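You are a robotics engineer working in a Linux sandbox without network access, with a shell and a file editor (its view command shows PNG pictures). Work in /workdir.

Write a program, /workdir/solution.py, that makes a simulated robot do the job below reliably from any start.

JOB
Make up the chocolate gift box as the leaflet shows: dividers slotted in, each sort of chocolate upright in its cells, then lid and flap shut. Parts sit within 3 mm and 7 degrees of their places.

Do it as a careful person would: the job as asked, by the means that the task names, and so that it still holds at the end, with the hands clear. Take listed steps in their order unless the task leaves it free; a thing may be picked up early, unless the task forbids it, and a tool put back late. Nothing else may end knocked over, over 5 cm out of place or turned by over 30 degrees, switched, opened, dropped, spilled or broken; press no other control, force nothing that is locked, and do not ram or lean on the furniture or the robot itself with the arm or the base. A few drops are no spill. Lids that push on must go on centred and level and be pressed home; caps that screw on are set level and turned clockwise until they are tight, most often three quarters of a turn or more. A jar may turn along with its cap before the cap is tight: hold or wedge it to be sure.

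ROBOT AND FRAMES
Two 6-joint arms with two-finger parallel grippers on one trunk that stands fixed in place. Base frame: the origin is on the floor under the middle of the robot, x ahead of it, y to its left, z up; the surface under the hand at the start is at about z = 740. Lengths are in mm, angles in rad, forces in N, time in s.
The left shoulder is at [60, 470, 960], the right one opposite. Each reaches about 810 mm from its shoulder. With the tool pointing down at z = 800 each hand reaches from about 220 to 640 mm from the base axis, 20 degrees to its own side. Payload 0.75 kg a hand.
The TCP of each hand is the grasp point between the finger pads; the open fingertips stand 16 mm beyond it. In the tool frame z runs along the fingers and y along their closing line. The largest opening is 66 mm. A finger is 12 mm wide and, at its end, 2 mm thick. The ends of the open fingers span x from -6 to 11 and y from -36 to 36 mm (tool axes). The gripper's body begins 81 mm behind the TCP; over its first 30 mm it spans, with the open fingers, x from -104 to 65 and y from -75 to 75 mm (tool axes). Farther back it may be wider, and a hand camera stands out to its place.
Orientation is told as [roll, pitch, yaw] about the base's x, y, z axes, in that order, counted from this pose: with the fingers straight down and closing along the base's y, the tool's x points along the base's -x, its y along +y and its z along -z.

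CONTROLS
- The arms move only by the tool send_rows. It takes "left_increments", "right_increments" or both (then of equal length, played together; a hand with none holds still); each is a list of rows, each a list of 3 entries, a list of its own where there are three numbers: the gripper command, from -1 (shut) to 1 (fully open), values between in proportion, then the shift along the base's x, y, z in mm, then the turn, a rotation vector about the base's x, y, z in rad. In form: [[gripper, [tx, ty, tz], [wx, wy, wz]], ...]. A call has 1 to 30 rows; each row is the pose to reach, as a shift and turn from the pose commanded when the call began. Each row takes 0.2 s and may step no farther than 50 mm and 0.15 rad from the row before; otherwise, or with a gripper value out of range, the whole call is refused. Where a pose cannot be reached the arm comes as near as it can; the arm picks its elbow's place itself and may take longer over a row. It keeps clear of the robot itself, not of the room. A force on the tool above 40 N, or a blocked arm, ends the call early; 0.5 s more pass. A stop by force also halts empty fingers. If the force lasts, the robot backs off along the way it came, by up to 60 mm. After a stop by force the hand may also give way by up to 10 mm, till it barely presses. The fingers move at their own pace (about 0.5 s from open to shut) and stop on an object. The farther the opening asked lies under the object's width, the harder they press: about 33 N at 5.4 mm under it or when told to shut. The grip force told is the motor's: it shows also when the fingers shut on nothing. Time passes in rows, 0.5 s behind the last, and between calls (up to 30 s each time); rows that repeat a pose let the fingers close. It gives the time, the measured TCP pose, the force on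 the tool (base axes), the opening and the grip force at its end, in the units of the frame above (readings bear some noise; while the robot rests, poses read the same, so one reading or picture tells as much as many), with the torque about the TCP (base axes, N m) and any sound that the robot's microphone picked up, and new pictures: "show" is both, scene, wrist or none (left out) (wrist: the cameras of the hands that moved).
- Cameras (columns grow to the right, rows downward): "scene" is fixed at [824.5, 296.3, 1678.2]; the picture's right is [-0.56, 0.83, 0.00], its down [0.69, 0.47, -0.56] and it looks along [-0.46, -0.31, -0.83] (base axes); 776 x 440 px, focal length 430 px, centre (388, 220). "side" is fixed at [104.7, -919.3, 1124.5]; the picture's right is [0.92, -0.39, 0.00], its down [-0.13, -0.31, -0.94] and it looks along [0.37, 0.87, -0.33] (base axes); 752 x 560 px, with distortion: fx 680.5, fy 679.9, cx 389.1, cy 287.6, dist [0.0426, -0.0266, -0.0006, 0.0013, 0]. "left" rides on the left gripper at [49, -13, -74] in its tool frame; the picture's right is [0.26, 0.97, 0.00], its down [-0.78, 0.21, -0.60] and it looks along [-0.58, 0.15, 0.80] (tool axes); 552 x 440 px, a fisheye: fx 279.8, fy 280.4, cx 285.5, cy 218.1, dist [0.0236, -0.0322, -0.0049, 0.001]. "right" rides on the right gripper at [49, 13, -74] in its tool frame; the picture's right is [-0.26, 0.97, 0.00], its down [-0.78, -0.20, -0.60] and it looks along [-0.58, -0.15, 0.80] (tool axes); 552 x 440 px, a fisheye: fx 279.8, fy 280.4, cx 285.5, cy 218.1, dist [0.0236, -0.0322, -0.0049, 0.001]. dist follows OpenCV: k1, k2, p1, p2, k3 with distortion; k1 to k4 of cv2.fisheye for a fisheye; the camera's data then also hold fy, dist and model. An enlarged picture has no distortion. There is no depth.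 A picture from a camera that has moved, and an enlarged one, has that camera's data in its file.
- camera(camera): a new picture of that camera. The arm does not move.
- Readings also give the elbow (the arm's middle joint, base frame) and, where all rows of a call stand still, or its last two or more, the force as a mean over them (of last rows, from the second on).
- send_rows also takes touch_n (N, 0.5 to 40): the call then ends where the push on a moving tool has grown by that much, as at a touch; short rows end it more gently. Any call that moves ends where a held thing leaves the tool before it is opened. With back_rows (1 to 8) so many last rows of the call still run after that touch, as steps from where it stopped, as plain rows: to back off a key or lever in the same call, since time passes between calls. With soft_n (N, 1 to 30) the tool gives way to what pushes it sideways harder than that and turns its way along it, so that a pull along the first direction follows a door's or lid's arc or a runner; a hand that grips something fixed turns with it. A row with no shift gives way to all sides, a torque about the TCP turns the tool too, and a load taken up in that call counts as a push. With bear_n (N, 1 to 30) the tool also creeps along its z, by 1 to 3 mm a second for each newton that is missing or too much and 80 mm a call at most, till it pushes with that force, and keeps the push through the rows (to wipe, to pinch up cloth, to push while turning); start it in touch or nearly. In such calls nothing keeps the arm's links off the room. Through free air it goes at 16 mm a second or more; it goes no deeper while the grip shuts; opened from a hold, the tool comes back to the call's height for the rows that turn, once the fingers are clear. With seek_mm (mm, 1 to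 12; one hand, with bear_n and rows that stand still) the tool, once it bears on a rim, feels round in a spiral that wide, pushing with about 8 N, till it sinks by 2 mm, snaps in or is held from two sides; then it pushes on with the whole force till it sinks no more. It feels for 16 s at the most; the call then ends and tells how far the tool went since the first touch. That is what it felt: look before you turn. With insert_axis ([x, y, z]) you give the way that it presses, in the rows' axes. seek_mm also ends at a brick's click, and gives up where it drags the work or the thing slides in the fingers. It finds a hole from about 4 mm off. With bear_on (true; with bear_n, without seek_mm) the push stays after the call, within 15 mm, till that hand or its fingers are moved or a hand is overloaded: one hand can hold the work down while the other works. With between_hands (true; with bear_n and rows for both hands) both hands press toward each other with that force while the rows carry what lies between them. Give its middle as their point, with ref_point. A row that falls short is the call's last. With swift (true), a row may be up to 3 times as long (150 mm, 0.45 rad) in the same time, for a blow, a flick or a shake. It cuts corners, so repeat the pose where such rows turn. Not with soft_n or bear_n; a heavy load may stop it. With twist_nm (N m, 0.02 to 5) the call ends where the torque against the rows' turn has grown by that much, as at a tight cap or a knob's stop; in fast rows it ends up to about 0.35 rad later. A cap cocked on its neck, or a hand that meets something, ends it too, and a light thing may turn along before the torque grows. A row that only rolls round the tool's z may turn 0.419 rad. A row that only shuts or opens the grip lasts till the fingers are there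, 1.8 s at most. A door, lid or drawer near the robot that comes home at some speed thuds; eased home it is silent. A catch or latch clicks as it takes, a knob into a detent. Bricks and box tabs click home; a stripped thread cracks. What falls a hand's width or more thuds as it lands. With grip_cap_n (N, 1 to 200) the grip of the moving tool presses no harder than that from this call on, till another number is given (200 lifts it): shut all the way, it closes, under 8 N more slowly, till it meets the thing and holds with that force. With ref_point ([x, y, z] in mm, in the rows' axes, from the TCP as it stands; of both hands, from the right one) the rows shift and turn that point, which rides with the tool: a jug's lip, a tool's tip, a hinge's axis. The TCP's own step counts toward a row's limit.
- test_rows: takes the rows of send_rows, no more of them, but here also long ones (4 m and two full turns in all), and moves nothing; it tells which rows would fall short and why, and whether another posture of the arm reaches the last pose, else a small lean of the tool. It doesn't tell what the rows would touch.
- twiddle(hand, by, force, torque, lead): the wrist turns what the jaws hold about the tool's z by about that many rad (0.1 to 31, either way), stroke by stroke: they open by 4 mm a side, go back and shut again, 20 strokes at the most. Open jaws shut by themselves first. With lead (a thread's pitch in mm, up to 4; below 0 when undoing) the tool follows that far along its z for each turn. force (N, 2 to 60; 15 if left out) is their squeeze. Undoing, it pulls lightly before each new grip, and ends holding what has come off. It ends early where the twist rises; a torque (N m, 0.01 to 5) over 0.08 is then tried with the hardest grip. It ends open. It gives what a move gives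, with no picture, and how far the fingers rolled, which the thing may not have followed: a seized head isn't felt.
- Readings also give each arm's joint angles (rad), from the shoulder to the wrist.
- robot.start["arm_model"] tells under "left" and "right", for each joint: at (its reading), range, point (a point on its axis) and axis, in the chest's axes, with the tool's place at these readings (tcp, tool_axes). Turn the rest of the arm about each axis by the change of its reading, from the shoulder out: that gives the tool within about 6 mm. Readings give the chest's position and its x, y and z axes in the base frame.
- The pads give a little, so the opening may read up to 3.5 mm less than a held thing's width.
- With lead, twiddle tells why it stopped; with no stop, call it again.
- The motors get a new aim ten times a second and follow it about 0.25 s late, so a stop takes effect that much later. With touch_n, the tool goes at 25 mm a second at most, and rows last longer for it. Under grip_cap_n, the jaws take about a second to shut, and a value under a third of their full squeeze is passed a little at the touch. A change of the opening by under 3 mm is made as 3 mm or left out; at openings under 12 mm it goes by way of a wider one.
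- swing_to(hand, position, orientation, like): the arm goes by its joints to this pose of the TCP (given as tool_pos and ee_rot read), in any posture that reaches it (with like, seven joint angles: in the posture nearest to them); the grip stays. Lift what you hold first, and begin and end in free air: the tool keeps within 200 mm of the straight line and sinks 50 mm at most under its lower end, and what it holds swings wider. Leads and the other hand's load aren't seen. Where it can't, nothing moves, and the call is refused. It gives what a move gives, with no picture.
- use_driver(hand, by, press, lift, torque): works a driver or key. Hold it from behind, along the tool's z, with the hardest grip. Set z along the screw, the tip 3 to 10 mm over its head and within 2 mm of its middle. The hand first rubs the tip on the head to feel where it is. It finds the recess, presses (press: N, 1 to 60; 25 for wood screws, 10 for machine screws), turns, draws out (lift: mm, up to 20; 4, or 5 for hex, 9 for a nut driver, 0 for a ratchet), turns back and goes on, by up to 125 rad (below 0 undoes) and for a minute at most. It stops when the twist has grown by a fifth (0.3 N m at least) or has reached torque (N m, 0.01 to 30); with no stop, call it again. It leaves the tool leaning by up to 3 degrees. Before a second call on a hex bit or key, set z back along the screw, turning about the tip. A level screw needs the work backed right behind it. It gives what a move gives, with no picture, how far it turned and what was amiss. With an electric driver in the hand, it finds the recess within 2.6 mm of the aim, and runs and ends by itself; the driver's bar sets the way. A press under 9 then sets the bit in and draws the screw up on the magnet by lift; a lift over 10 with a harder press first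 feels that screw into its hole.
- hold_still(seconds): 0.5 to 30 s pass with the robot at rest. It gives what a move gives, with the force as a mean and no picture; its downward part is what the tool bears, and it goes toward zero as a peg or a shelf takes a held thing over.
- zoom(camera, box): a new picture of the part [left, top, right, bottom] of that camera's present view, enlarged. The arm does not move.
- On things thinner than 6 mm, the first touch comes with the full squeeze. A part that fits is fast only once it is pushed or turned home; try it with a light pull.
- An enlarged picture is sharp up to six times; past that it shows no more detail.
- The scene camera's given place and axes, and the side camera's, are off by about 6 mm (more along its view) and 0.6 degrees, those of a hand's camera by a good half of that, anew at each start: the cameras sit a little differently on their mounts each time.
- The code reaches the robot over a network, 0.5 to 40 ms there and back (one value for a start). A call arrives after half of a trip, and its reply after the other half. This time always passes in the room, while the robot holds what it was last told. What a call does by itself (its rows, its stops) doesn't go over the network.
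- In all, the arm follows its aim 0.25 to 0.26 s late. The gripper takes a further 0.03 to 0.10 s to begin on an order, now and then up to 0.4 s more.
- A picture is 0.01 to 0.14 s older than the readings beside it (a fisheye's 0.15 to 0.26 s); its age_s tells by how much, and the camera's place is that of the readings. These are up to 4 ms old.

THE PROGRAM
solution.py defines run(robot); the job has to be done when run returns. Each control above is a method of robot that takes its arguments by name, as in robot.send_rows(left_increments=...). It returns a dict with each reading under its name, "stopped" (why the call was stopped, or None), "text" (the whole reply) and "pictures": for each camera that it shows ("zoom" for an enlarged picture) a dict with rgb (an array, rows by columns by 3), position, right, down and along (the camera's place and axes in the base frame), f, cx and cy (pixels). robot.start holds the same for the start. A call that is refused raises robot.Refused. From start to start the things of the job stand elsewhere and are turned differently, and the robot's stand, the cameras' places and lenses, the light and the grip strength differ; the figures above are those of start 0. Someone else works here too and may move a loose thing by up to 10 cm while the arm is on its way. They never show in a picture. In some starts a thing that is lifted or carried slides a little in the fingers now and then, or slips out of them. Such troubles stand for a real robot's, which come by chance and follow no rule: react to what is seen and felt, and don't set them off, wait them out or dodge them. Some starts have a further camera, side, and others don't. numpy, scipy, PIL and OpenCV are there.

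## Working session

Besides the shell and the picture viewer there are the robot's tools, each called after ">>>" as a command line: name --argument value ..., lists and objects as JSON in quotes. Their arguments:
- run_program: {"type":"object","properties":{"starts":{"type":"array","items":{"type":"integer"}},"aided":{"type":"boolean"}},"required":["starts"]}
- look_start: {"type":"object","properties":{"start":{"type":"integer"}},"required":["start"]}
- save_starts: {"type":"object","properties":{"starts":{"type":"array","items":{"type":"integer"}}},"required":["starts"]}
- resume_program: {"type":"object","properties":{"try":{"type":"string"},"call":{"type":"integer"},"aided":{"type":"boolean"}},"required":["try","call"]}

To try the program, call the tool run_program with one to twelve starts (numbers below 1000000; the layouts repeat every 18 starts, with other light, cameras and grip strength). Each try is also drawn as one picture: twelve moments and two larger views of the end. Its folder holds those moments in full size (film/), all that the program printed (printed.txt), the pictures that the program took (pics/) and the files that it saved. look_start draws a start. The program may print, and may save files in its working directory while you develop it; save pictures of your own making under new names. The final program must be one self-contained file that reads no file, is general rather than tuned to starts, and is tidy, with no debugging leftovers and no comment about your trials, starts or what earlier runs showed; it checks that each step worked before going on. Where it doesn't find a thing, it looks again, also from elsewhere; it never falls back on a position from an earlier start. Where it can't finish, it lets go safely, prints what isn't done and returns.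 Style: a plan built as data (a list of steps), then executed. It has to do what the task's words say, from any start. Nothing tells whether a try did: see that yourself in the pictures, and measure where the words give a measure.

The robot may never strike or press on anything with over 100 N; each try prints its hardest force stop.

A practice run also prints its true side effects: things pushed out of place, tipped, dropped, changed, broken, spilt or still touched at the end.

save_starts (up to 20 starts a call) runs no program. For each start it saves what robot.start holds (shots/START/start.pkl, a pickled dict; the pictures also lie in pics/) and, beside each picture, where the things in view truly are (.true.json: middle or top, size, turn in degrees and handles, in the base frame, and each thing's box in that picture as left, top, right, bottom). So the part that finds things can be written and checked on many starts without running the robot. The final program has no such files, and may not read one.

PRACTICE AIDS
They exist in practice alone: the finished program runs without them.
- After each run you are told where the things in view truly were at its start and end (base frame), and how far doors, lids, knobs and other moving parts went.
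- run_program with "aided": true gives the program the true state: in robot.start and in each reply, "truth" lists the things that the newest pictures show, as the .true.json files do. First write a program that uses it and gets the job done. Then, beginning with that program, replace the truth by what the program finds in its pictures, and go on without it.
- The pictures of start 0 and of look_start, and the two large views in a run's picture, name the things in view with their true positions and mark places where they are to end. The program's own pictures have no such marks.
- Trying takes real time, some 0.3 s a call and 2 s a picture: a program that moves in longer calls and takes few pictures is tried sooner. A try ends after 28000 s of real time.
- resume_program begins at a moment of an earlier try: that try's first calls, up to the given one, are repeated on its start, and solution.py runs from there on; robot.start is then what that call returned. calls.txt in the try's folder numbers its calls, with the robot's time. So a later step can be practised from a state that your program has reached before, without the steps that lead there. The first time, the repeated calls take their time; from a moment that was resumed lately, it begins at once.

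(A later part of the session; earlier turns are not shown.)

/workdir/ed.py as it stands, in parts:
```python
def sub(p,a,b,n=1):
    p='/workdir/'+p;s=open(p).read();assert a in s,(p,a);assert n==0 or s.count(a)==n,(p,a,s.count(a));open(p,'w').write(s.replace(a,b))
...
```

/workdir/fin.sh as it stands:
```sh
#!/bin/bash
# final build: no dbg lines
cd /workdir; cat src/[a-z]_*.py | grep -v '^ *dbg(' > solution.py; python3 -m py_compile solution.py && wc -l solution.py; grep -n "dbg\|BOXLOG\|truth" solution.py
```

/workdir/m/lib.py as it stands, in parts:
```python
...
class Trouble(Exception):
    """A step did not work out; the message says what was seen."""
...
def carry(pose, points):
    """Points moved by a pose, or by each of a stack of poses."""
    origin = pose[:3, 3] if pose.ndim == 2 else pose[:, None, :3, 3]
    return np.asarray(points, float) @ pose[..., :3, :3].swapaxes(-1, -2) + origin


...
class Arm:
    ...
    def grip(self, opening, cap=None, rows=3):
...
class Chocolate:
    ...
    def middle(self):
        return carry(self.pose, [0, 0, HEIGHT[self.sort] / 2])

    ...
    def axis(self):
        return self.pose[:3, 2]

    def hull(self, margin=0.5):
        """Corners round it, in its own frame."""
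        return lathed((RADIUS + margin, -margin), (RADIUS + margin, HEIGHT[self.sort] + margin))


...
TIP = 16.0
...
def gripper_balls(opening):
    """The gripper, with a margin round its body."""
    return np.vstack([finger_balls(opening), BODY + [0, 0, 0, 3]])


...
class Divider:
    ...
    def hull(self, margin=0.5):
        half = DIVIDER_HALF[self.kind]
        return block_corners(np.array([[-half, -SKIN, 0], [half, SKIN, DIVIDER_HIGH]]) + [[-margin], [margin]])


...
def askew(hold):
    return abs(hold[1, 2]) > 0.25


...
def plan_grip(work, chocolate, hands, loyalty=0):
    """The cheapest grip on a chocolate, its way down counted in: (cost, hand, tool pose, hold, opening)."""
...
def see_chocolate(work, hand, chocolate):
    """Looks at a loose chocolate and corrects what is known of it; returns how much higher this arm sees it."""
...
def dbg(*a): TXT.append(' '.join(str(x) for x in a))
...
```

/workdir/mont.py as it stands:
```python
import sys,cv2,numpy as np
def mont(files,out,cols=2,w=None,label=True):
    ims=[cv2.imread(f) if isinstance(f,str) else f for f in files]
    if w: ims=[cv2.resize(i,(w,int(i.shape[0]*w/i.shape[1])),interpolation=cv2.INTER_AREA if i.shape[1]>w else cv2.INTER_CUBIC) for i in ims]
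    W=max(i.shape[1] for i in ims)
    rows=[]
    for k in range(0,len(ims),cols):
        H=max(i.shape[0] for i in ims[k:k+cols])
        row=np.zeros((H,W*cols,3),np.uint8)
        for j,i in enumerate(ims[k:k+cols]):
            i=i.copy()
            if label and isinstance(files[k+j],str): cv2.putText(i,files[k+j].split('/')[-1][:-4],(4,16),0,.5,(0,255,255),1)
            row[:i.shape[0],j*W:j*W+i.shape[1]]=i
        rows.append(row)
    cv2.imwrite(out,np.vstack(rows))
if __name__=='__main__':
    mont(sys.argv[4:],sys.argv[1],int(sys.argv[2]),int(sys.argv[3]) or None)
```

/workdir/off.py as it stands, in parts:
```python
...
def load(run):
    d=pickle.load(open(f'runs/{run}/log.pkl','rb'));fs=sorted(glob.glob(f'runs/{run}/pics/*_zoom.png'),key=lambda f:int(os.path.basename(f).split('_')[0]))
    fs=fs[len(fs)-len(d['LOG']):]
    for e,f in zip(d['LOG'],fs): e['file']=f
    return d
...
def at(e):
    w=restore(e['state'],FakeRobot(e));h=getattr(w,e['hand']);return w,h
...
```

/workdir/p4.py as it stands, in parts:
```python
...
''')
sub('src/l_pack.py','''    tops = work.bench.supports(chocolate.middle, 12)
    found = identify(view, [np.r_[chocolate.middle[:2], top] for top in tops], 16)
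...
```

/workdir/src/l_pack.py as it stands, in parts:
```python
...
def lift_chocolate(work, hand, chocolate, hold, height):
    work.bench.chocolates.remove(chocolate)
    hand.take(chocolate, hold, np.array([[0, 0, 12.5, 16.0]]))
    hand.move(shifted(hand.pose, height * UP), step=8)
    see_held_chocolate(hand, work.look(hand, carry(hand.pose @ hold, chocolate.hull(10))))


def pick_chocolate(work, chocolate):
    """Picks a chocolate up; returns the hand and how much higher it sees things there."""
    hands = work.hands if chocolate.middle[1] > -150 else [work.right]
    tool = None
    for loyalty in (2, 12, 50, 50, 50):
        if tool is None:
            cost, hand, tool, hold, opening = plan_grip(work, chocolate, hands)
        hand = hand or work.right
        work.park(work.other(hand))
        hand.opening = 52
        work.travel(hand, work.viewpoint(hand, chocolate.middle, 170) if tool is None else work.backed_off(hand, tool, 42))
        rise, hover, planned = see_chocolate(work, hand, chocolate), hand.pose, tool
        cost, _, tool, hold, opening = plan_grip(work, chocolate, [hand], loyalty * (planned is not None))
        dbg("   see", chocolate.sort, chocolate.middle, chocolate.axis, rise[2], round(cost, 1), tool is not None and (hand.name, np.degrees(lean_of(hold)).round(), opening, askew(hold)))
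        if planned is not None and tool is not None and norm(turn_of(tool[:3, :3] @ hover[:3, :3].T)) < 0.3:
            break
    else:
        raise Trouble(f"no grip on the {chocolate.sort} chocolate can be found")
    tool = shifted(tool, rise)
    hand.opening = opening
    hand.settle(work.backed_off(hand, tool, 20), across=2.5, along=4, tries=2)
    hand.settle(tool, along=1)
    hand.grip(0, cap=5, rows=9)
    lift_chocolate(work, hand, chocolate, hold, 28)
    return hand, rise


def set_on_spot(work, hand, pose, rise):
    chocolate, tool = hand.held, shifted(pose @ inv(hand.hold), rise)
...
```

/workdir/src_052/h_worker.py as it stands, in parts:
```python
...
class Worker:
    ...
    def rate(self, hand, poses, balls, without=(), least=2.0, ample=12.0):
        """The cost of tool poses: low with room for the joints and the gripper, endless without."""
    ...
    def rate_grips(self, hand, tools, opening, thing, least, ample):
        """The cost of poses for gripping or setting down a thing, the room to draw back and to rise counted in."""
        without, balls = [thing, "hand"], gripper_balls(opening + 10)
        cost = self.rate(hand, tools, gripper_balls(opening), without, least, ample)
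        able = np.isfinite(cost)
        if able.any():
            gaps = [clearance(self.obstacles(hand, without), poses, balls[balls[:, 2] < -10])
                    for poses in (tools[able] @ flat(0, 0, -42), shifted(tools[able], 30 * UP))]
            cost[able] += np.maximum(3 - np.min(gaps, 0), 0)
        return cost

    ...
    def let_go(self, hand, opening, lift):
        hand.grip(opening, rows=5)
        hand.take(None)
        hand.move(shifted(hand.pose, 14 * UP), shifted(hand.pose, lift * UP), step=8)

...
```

```bash
cd /workdir; grep -n "DRAW 6 \[-4.7" -A42 runs/054_start324/dbg.txt | cut -c1-200
```

```text
569:DRAW 6 [-4.7  1.3  0. ] call 1084 pic 312
570-   placed 6 foil [-4.5  1.1] 1.0 1.2 [('foil', [370.0, -126.0, 775.0], 8)]
571-         want [-2.1  2.5 -6.4  2.7  4.1 -8. ] miss [ 1.8  1.6 -1.  -2.9 -0.9  5.5] sag [ 2.5 21.6 10.3 -1.   0.5  2.2] band [ 3.4 12.2  6.6  1.4  2.1  4.4]
572-      settle right 2 [0.5 0.4 3.9] call 1088
573-         want [ -1.8  14.7   5.1   2.4 -19.5  -4.4] miss [ 0.3 -2.2 -5.9  1.7  5.1  0.9] sag [ 2.7 20.3  7.3 -0.2  1.8  2.7] band [ 3.4 12.2  7.5  1.4  2.8  4.4]
574-         want [-0.3  2.2  5.9 -1.7 -5.1 -0.9] miss [ 0.1 -1.9 -6.   1.4  3.2 -1.9] sag [ 2.7 19.2  4.3  0.5  2.6  1.7] band [ 3.4 12.2  7.5  1.6  2.8  4.4]
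575-         want [-0.1  1.9  6.  -1.4 -3.2  1.9] miss [ 0.1 -1.9 -6.   1.4  3.2 -1.9] sag [ 2.7 18.1  1.4  1.2  3.4  0.8] band [ 3.4 12.2  7.5  1.6  2.8  4.7]
576-         want [-0.1  1.9  6.  -1.4 -3.2  1.9] miss [ 0.5 -2.8 -3.9  0.8 -0.1 -1. ] sag [ 2.7 16.4 -0.6  1.7  3.4  0.2] band [ 3.4 12.2  7.5  1.6  2.8  4.7]
577-      settle right 4 [1.7 2.4 6.8] call 1092
578-      grip right 0.0 24.8 3.8 [ 365.1 -121.7  800.5] call 1093
579-      grip right 12.1 12.0 0.0 [ 364.2 -127.9  805.6] call 1095
580-         want [  0.  -36.4 -12.8   1.1  49.2  -2.8] miss [-0.1  4.8  2.5  3.1  0.1  0.1] sag [ 2.7 19.3  0.7  1.7  3.4  0.3] band [ 3.4 12.2  7.5  1.6  2.8  4.7]
581-      settle right 0 [ 2.1  2.6 13.6] call 1096
582-      grip right 50.0 50.0 0.1 [ 362.9 -128.6  824. ] call 1097
583-         want [  0.  -39.9 -21.2   1.   61.   -3.1] miss [ 0.8  5.4 -4.8  2.1  8.8 -1.5] sag [ 2.7 22.5 -1.7  1.7 10.4 -0.4] band [ 3.4 12.2  7.5  1.6  2.8  4.7]
584-   placed 6 foil [-3.8  0.6] 0.95 1.2 [('foil', [369.0, -130.0, 775.0], 8)]
585-RESULT 6 right from [-4.7  1.3] to [-3.8  0.6] calls 15 box [ 7.4 -1.   1.3] dsag [ 1.3 -1.8 -8.9  1.1  8.   0.9] w 50.0
586-   placed 6 foil [-3.6  0.7] 0.92 1.2 [('foil', [369.0, -130.0, 775.0], 8)]
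587-DRAW 6 [-3.6  0.7  0. ] call 1100 pic 315
588-   placed 6 foil [-4.2  0.9] 0.99 1.2 [('foil', [369.0, -130.0, 775.0], 8)]
589-         want [ 1.9  0.2 -3.8  4.7  1.8 -5.9] miss [-1.  -0.5 -4.7 -0.4  5.   2.1] sag [-0.4 20.1  5.1 -0.5  4.3  2.2] band [ 3.4 12.2  7.5  1.7  2.8  5. ]
590-         want [ 1.   0.5  4.7  0.4 -5.  -2.1] miss [ 0.6  0.9 -0.2  0.2 -4.1 -5.1] sag [-0.  20.1  5.  -0.5  3.3 -0.4] band [ 3.4 12.2  7.5  1.7  2.2  5. ]
591-         want [-0.6 -0.9  0.2 -0.2  4.1  5.1] miss [-1.3 -1.   2.8  1.3 -3.   4.5] sag [-0.8 19.5  5.  -0.5  2.6  1.9] band [ 3.2 12.1  7.5  1.7  2.7  4.4]
592-      settle right 4 [0.4 0.3 6.5] call 1107
593-         want [  1.3  17.5   1.3  -1.9 -17.6  -3.2] miss [-0.7 -4.4  0.3 -3.9 -2.2  0.4] sag [-1.2 16.9  5.2 -2.5  2.   2.1] band [ 3.4 12.7  7.5  1.1  2.3  4.4]
594-         want [ 0.7  4.4 -0.3  3.9  2.2 -0.4] miss [-0.4 -4.2  0.1 -3.1 -1.3  0.4] sag [-1.5 14.3  5.2 -4.   1.7  2.1] band [ 3.4 12.7  7.5  1.6  2.5  4.4]
595-         want [ 0.4  4.2 -0.1  3.1  1.3 -0.4] miss [-0.1 -4.2  0.  -3.1 -1.3  0.7] sag [-1.5 11.8  5.2 -5.6  1.4  2.1] band [ 3.4 12.7  7.5  1.6  2.5  4.4]
596-         want [ 0.1  4.2 -0.   3.1  1.3 -0.7] miss [-0.8 -1.3 -5.3 -0.   5.7  0.5] sag [-1.5 11.   5.2 -5.6  2.8  2.3] band [ 3.4 12.7  7.5  1.6  2.5  4.4]
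597-      settle right 4 [0.9 2.  1.9] call 1111
598-      grip right 0.0 25.1 2.8 [ 360.1 -123.9  800.1] call 1112
599-         want [ -1.7 -13.   17.   -3.    3.1   0.4] miss [ 2.  -1.9  5.4  3.  -7.  -0.5] sag [-0.3  9.9  7.8 -4.1  1.   2.3] band [ 3.6 12.4  7.5  2.   2.5  4.4]
600-         want [-2.   1.9 -5.4 -3.   7.   0.5] miss [ 1.8  5.7 -7.4  2.2  8.  -1.3] sag [ 0.8 13.3  4.1 -3.   3.   2.3] band [ 3.6 11.6  6.4  2.   2.5  4.4]
601-         want [-1.8 -5.7  7.4 -2.2 -8.   1.3] miss [ 1.6  0.4  0.8  1.3 -3.8  4.8] sag [ 1.8 13.5  4.5 -2.3  2.1  4.7] band [ 3.6 11.6  6.3  2.   2.   3.7]
602-         want [-1.6 -0.4 -0.8 -1.3  3.8 -4.8] miss [ 1.8 -0.3  1.2  0.5 -3.8 -6.6] sag [ 2.9 13.5  5.1 -2.1  1.1  1.4] band [ 3.6 11.6  6.5  2.   2.5  2.7]
603-         want [-1.8  0.3 -1.2 -0.5  3.8  6.6] miss [-0.5 -0.  -3.6  5.6 -1.   2.3] sag [ 2.6 13.5  3.3 -2.1  0.9  2.6] band [ 3.6 11.6  6.5  2.   2.5  2.4]
604-      grip right 15.8 16.2 0.2 [ 358.5 -126.8  805.2] call 1119
605-         want [  0.  -36.9 -12.7   1.2  49.5  -3. ] miss [ 0.2  6.4  3.7  1.  -1.5 -0.4] sag [ 2.6 17.3  5.2 -2.1  0.5  2.4] band [ 3.6 11.6  6.5  2.   2.5  2.4]
606-      settle right 0 [ 1.9  3.6 11.4] call 1120
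607-      grip right 50.0 50.3 0.0 [ 357.7 -127.8  822.5] call 1121
608-         want [ -0.  -40.6 -20.6   1.2  61.2  -3.5] miss [ 0.   2.1  0.5 -0.4  2.3  1. ] sag [ 2.6 18.6  5.4 -2.1  1.1  2.9] band [ 3.6 11.6  6.5  2.   2.5  2.4]
609-   placed 6 foil [-4.5  4.1] 1.0 1.2 [('foil', [368.0, -132.0, 775.0], 8)]
610-RESULT 6 right from [-3.6  0.7] to [-4.5  4.1] calls 23 box [-2.4 -7.   0.4] dsag [-0.1 -3.9  7.2 -3.8 -9.4  3.3] w 50.3
611-   placed 6 foil [-4.5  4.2] 1.0 1.2 [('foil', [368.0, -132.0, 775.0], 8)]
```

```bash
cd /workdir; cat > t106.py <<'E'
import glob,re,collections
rows=[]
for f in sorted(glob.glob('runs/0[345]*/dbg.txt')):
    if int(f[5:8])<40: continue
    see=None
    for l in open(f):
        l=l.strip()
        if l.startswith('see '): see=l
        elif l.startswith('grip') and see and l.split()[2]=='0.0':
            rows.append((float(l.split()[3]),f[5:17],see));see=None
print(len(rows),sorted(collections.Counter(int(r[0]) for r in rows).items()))
for r in rows:
    if r[0]>28.4 or r[0]<22: print(r)
E
python3 t106.py | cut -c1-200
```

```text
224 [(11, 1), (18, 1), (23, 1), (24, 36), (25, 35), (26, 147), (28, 1), (32, 1), (33, 1)]
(28.6, '044_start61/', "see star [330.9  17.2 757.8] [-0.  0. -1.] 2.1997647114541223 47.4 ('right', np.float64(165.0), 37, np.False_)")
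(32.5, '044_start61/', "see foil [345.1  50.7 759. ] [-0.2 -1.  -0. ] 3.146482703320771 45.2 ('right', np.float64(-128.0), 37, np.True_)")
(11.2, '044_start61/', "see foil [335.2  55.1 776.3] [-0.4 -0.8 -0.3] 2.288275201359056 15.9 ('right', np.float64(90.0), 44, np.False_)")
(18.4, '044_start61/', "see foil [350.1  65.6 757.2] [-0.3 -0.9 -0. ] 2.387417252327282 20.3 ('right', np.float64(60.0), 31, np.False_)")
(33.5, '054_start324', "see foil [404.4 -74.1 757.3] [ 0.5  0.9 -0. ] -1.782364679134048 17.0 ('right', np.float64(-90.0), 44, np.False_)")
```

```bash
cd /workdir; cat ed.py | head -30; cat > t107.py <<'E'
from ed import *
sub('src/h_worker.py','''        without, balls = [thing, "hand"], gripper_balls(opening + 10)
        cost = self.rate(hand, tools, gripper_balls(opening), without, least, ample)
''','''        without, balls = [thing, "hand"], gripper_balls(opening + 10)
        between = [[0, y, TIP, 0] for y in np.arange(-opening / 2, opening / 2, 2)]
        cost = self.rate(hand, tools, np.vstack([gripper_balls(opening), between]), without, least, ample)
''')
sub('src/l_pack.py','''    hand.grip(0, cap=5, rows=9)
    lift_chocolate(work, hand, chocolate, hold, 28)
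''','''    hand.grip(0, cap=5, rows=9)
    if hand.width > np.ptp(carry(hold, chocolate.hull(1.5))[:, 1]):
        work.let_go(hand, opening, 36)
        raise Trouble(f"the fingers meet more than the {chocolate.sort} chocolate")
    lift_chocolate(work, hand, chocolate, hold, 28)
''')
E
python3 t107.py; grep -n "rate_grips" src/*.py; cat off.py | head -50; grep -n "33.5" -B12 runs/054_start324/dbg.txt | cut -c1-170 | tail -30
```

```text
def sub(p,a,b,n=1):
    p='/workdir/'+p;s=open(p).read();assert a in s,(p,a);assert n==0 or s.count(a)==n,(p,a,s.count(a));open(p,'w').write(s.replace(a,b))
def between(p,a,b,new):
    p='/workdir/'+p;s=open(p).read();i=s.index(a);j=s.index(b,i) if b else len(s);open(p,'w').write(s[:i]+new+s[j:])
src/h_worker.py:36:    def rate_grips(self, hand, tools, opening, thing, least, ample):
src/k_div.py:24:               for cost, grip in zip(leaning + setting + work.rate_grips(hand, each.pose @ grips, 26, each, 2, 8), grips)]
src/l_pack.py:68:        cost = cost + (work.rate_grips(hand, poses @ inv(hold), 34, chocolate, least=2, ample=10) if cell is None else
src/l_pack.py:133:            cost[fair] = (work.rate_grips(hand, tools[fair], opening, chocolate, least, least + 6)
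src/l_pack.py:154:        cost = (work.rate_grips(hand, tools, opening, chocolate, least=0, ample=6)
# offline helpers: load library + logs
import glob,pickle,os,sys
os.system('cat src/[a-y]_*.py dev.py > m/lib.py')
exec(compile(open('m/lib.py').read(),'m/lib.py','exec'),globals())
if 'Job' not in globals(): Job=Worker
from mont import mont
def load(run):
    d=pickle.load(open(f'runs/{run}/log.pkl','rb'));fs=sorted(glob.glob(f'runs/{run}/pics/*_zoom.png'),key=lambda f:int(os.path.basename(f).split('_')[0]))
    fs=fs[len(fs)-len(d['LOG']):]
    for e,f in zip(d['LOG'],fs): e['file']=f
    return d
class FakeRobot:
    def __init__(s,e): s.e=e;s.start={};s.last={}
    def zoom(s,**k): return dict(pictures=dict(zoom=dict(s.e['pic'],rgb=cv2.imread(s.e['file'])[...,::-1])))
def at(e):
    w=restore(e['state'],FakeRobot(e));h=getattr(w,e['hand']);return w,h
Hand.look=_look
def view_of(e,**attrs):
    w,h=at(e);h.__dict__.update(attrs);return w,h,w.look(h,np.array([[400,0,740.],[420,20,740]]))
def bgr(v): return np.ascontiguousarray(v.rgb[...,::-1].clip(0,255).astype(np.uint8))
def dots(im,px,col,r=1):
    for p in px: cv2.circle(im,tuple(int(x) for x in np.clip(p*8,-1e5,1e5)),int(r*8),col,-1,cv2.LINE_AA,3)
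def tints(d):
    out={}
    for e in d['LOG']:
        if 'calibrate' in e['stack'] and e['hand'] not in out:
            w,h,v=view_of(e,tint=np.zeros(2));h.find_tint(v);out[e['hand']]=h.tint
    return out
def draw_choc(im,v,c,col=(0,255,0),T=None):
    P=inv(v.pose)@c.pose
    for colour,corners in layers(c.sort,P):
        cv2.polylines(im,[cv2.convexHull((v.pixel(carry(P,corners))*16).astype(np.int32))],True,col,1,cv2.LINE_AA,4)
def crop(im,px,r,size=300):
    M=np.array([[size/2/r,0,size/2-px[0]*size/2/r],[0,size/2/r,size/2-px[1]*size/2/r]]);return cv2.warpAffine(im,M,(size,size),flags=cv2.INTER_LINEAR)
def draw_edges(im,found,poses):
    for e,p in zip(found,poses):
        if len(e.points)==0: continue
        m=abs(e.misses(p));dots(im,e.pixels[m<1.2],(0,255,0));dots(im,e.pixels[m>=1.2],(0,0,255))
def draw_solid(im,v,model,pose,col=(255,0,255)):
    P=carry(inv(v.pose)@pose,model.points);dots(im,v.pixel(P[P[:,2]>10]),col,.8)
def zoomed(v,c,size=600,span=48,edges=True,col=(0,255,0),gain=1):
    k=size/(span*v.focal/norm(c.middle-v.pose[:3,3]));m=v.spot(c.middle)
    im=crop((bgr(v)/255.)**(1/gain)*255,m,size/2/k,size).astype(np.uint8);P=inv(v.pose)@c.pose
    for colour,corners in layers(c.sort,P):
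        cv2.polylines(im,[cv2.convexHull((((v.pixel(carry(P,corners))-m)*k+size/2)*16).astype(np.int32))],True,col,1,cv2.LINE_AA,4)
    if edges:
        e=chocolate_edges(v,c.sort,P,4);ms=abs(e.misses(P))<1.2
        dots(im,(e.pixels[ms]-m)*k+size/2,(255,255,0),1.2);dots(im,(e.pixels[~ms]-m)*k+size/2,(255,0,255),1.2)
    return im
def grid(ims,cols,f='v/a.png'):
372-      grip right 29.8 30.2 0.1 [290.   43.6 784.2] call 660
373-         want [  0.  -37.4  -6.5 -10.1  42.3  15.3] miss [-0.2 -1.1  2.4 -3.5 -0.8 -2. ] sag [ 1.4 21.8 10.9 -6.8 -0.5  2.7] band [ 4.  14.8  6.7  1.3  1.6  2.1]
374-      settle right 0 [1.2 0.2 6.3] call 661
375-      grip right 50.0 50.3 0.1 [289.8  42.8 805.3] call 662
376-         want [  0.  -40.6 -14.9 -11.   53.7  17.8] miss [ 0.6 -1.4  4.9  4.8 -1.5 -4. ] sag [ 1.4 20.9 13.4 -4.4 -0.9  0.7] band [ 4.  14.8  6.7  1.3  1.6  2.1]
377-   placed 4 nut [ 0.1 -0.2] 0.92 1.0 [('nut ', [299.0, 48.0, 756.0], 0)]
378-RESULT 4 right from [-2.2  0.2] to [ 0.1 -0.2] calls 20 box [ 0.4 -1.3 -0.3] dsag [-0.9 -3.   1.  -1.5 -0.7 -0.9] w 50.3
379-   placed 4 nut [ 0.1 -0.3] 0.94 1.0 [('nut ', [299.0, 48.0, 756.0], 0)]
380-   see foil [402.6 -74.7 757.6] [ 0.5  0.9 -0. ] 1.2548850688235689 18.5 ('right', np.float64(-90.0), 44, np.False_)
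381-   see foil [404.4 -74.1 757.3] [ 0.5  0.9 -0. ] -1.782364679134048 17.0 ('right', np.float64(-90.0), 44, np.False_)
382-      settle right 1 [1.3 0.2 2. ] call 670
383-      settle right 1 [0.7 0.2 2.7] call 671
384:      grip right 0.0 33.5 5.0 [403.4 -73.8 768.9] call 672
```

```bash
cd /workdir; cat > t108.py <<'E'
exec(open('off.py').read())
import time
d=load('054_start324')
es=[e for e in d['LOG'] if 'see_chocolate' in e['stack'] and 660<e['call']<672]
for e in es:
    w,h=at(e);b=w.bench
    c=min(b.chocolates,key=lambda c:norm(c.middle[:2]-[404,-74]))
    rise=see_chocolate(w,h,c)
    t=time.time();cost,hand,tool,hold,op=plan_grip(w,c,w.hands)
    print(e['n'],carry(inv(b.box),c.middle),c.axis@b.box[:3,:3],'cost',round(cost,1),hand and hand.name,op,round(time.time()-t,1))
    if tool is not None: print('  tips',carry(inv(b.box)@tool,[[0,-op/2,TIP],[0,op/2,TIP]]).tolist(),askew(hold),np.ptp(carry(hold, c.hull(1.5))[:, 1]))
E
python3 t108.py 2>&1 | cut -c1-220
```

```text
185 [100.5 -46.5  17.6] [-0.1  1.  -0. ] cost 41.4 right 43 3.9
  tips [[98.8221556551114, -25.026246507779014, 15.381832059370302], [99.98047879558972, -68.01064236839608, 15.381832059370302]] True 30.978587519211317
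186 [101.8 -45.   17.3] [-0.  1. -0.] cost 41.3 right 43 3.8
  tips [[101.42754307309843, -66.4953494897292, 14.998843308782849], [100.26921993262013, -23.510953629112137, 14.998843308782849]] True 30.045766423791047
```

```bash
cd /workdir; ./fin.sh; cat fin.sh | tail -2; sed -n '/BOXLOG/p' src/*.py | cut -c1-80; python3 -m pyflakes solution.py 2>&1 | head; awk 'length>135' solution.py | wc -l; rm -rf src_055; cp -r src src_055; cp solution.py solution_055.py
```

```text
2537 solution.py
# final build: no dbg lines
cd /workdir; cat src/[a-z]_*.py | grep -v '^ *dbg(' > solution.py; python3 -m py_compile solution.py && wc -l solution.py; grep -n "dbg\|BOXLOG\|truth" solution.py
        dbg('      box', [(e.agreeing(p), e.expected) for e, p in zip(found, pla
python3.13: No module named pyflakes
0
```

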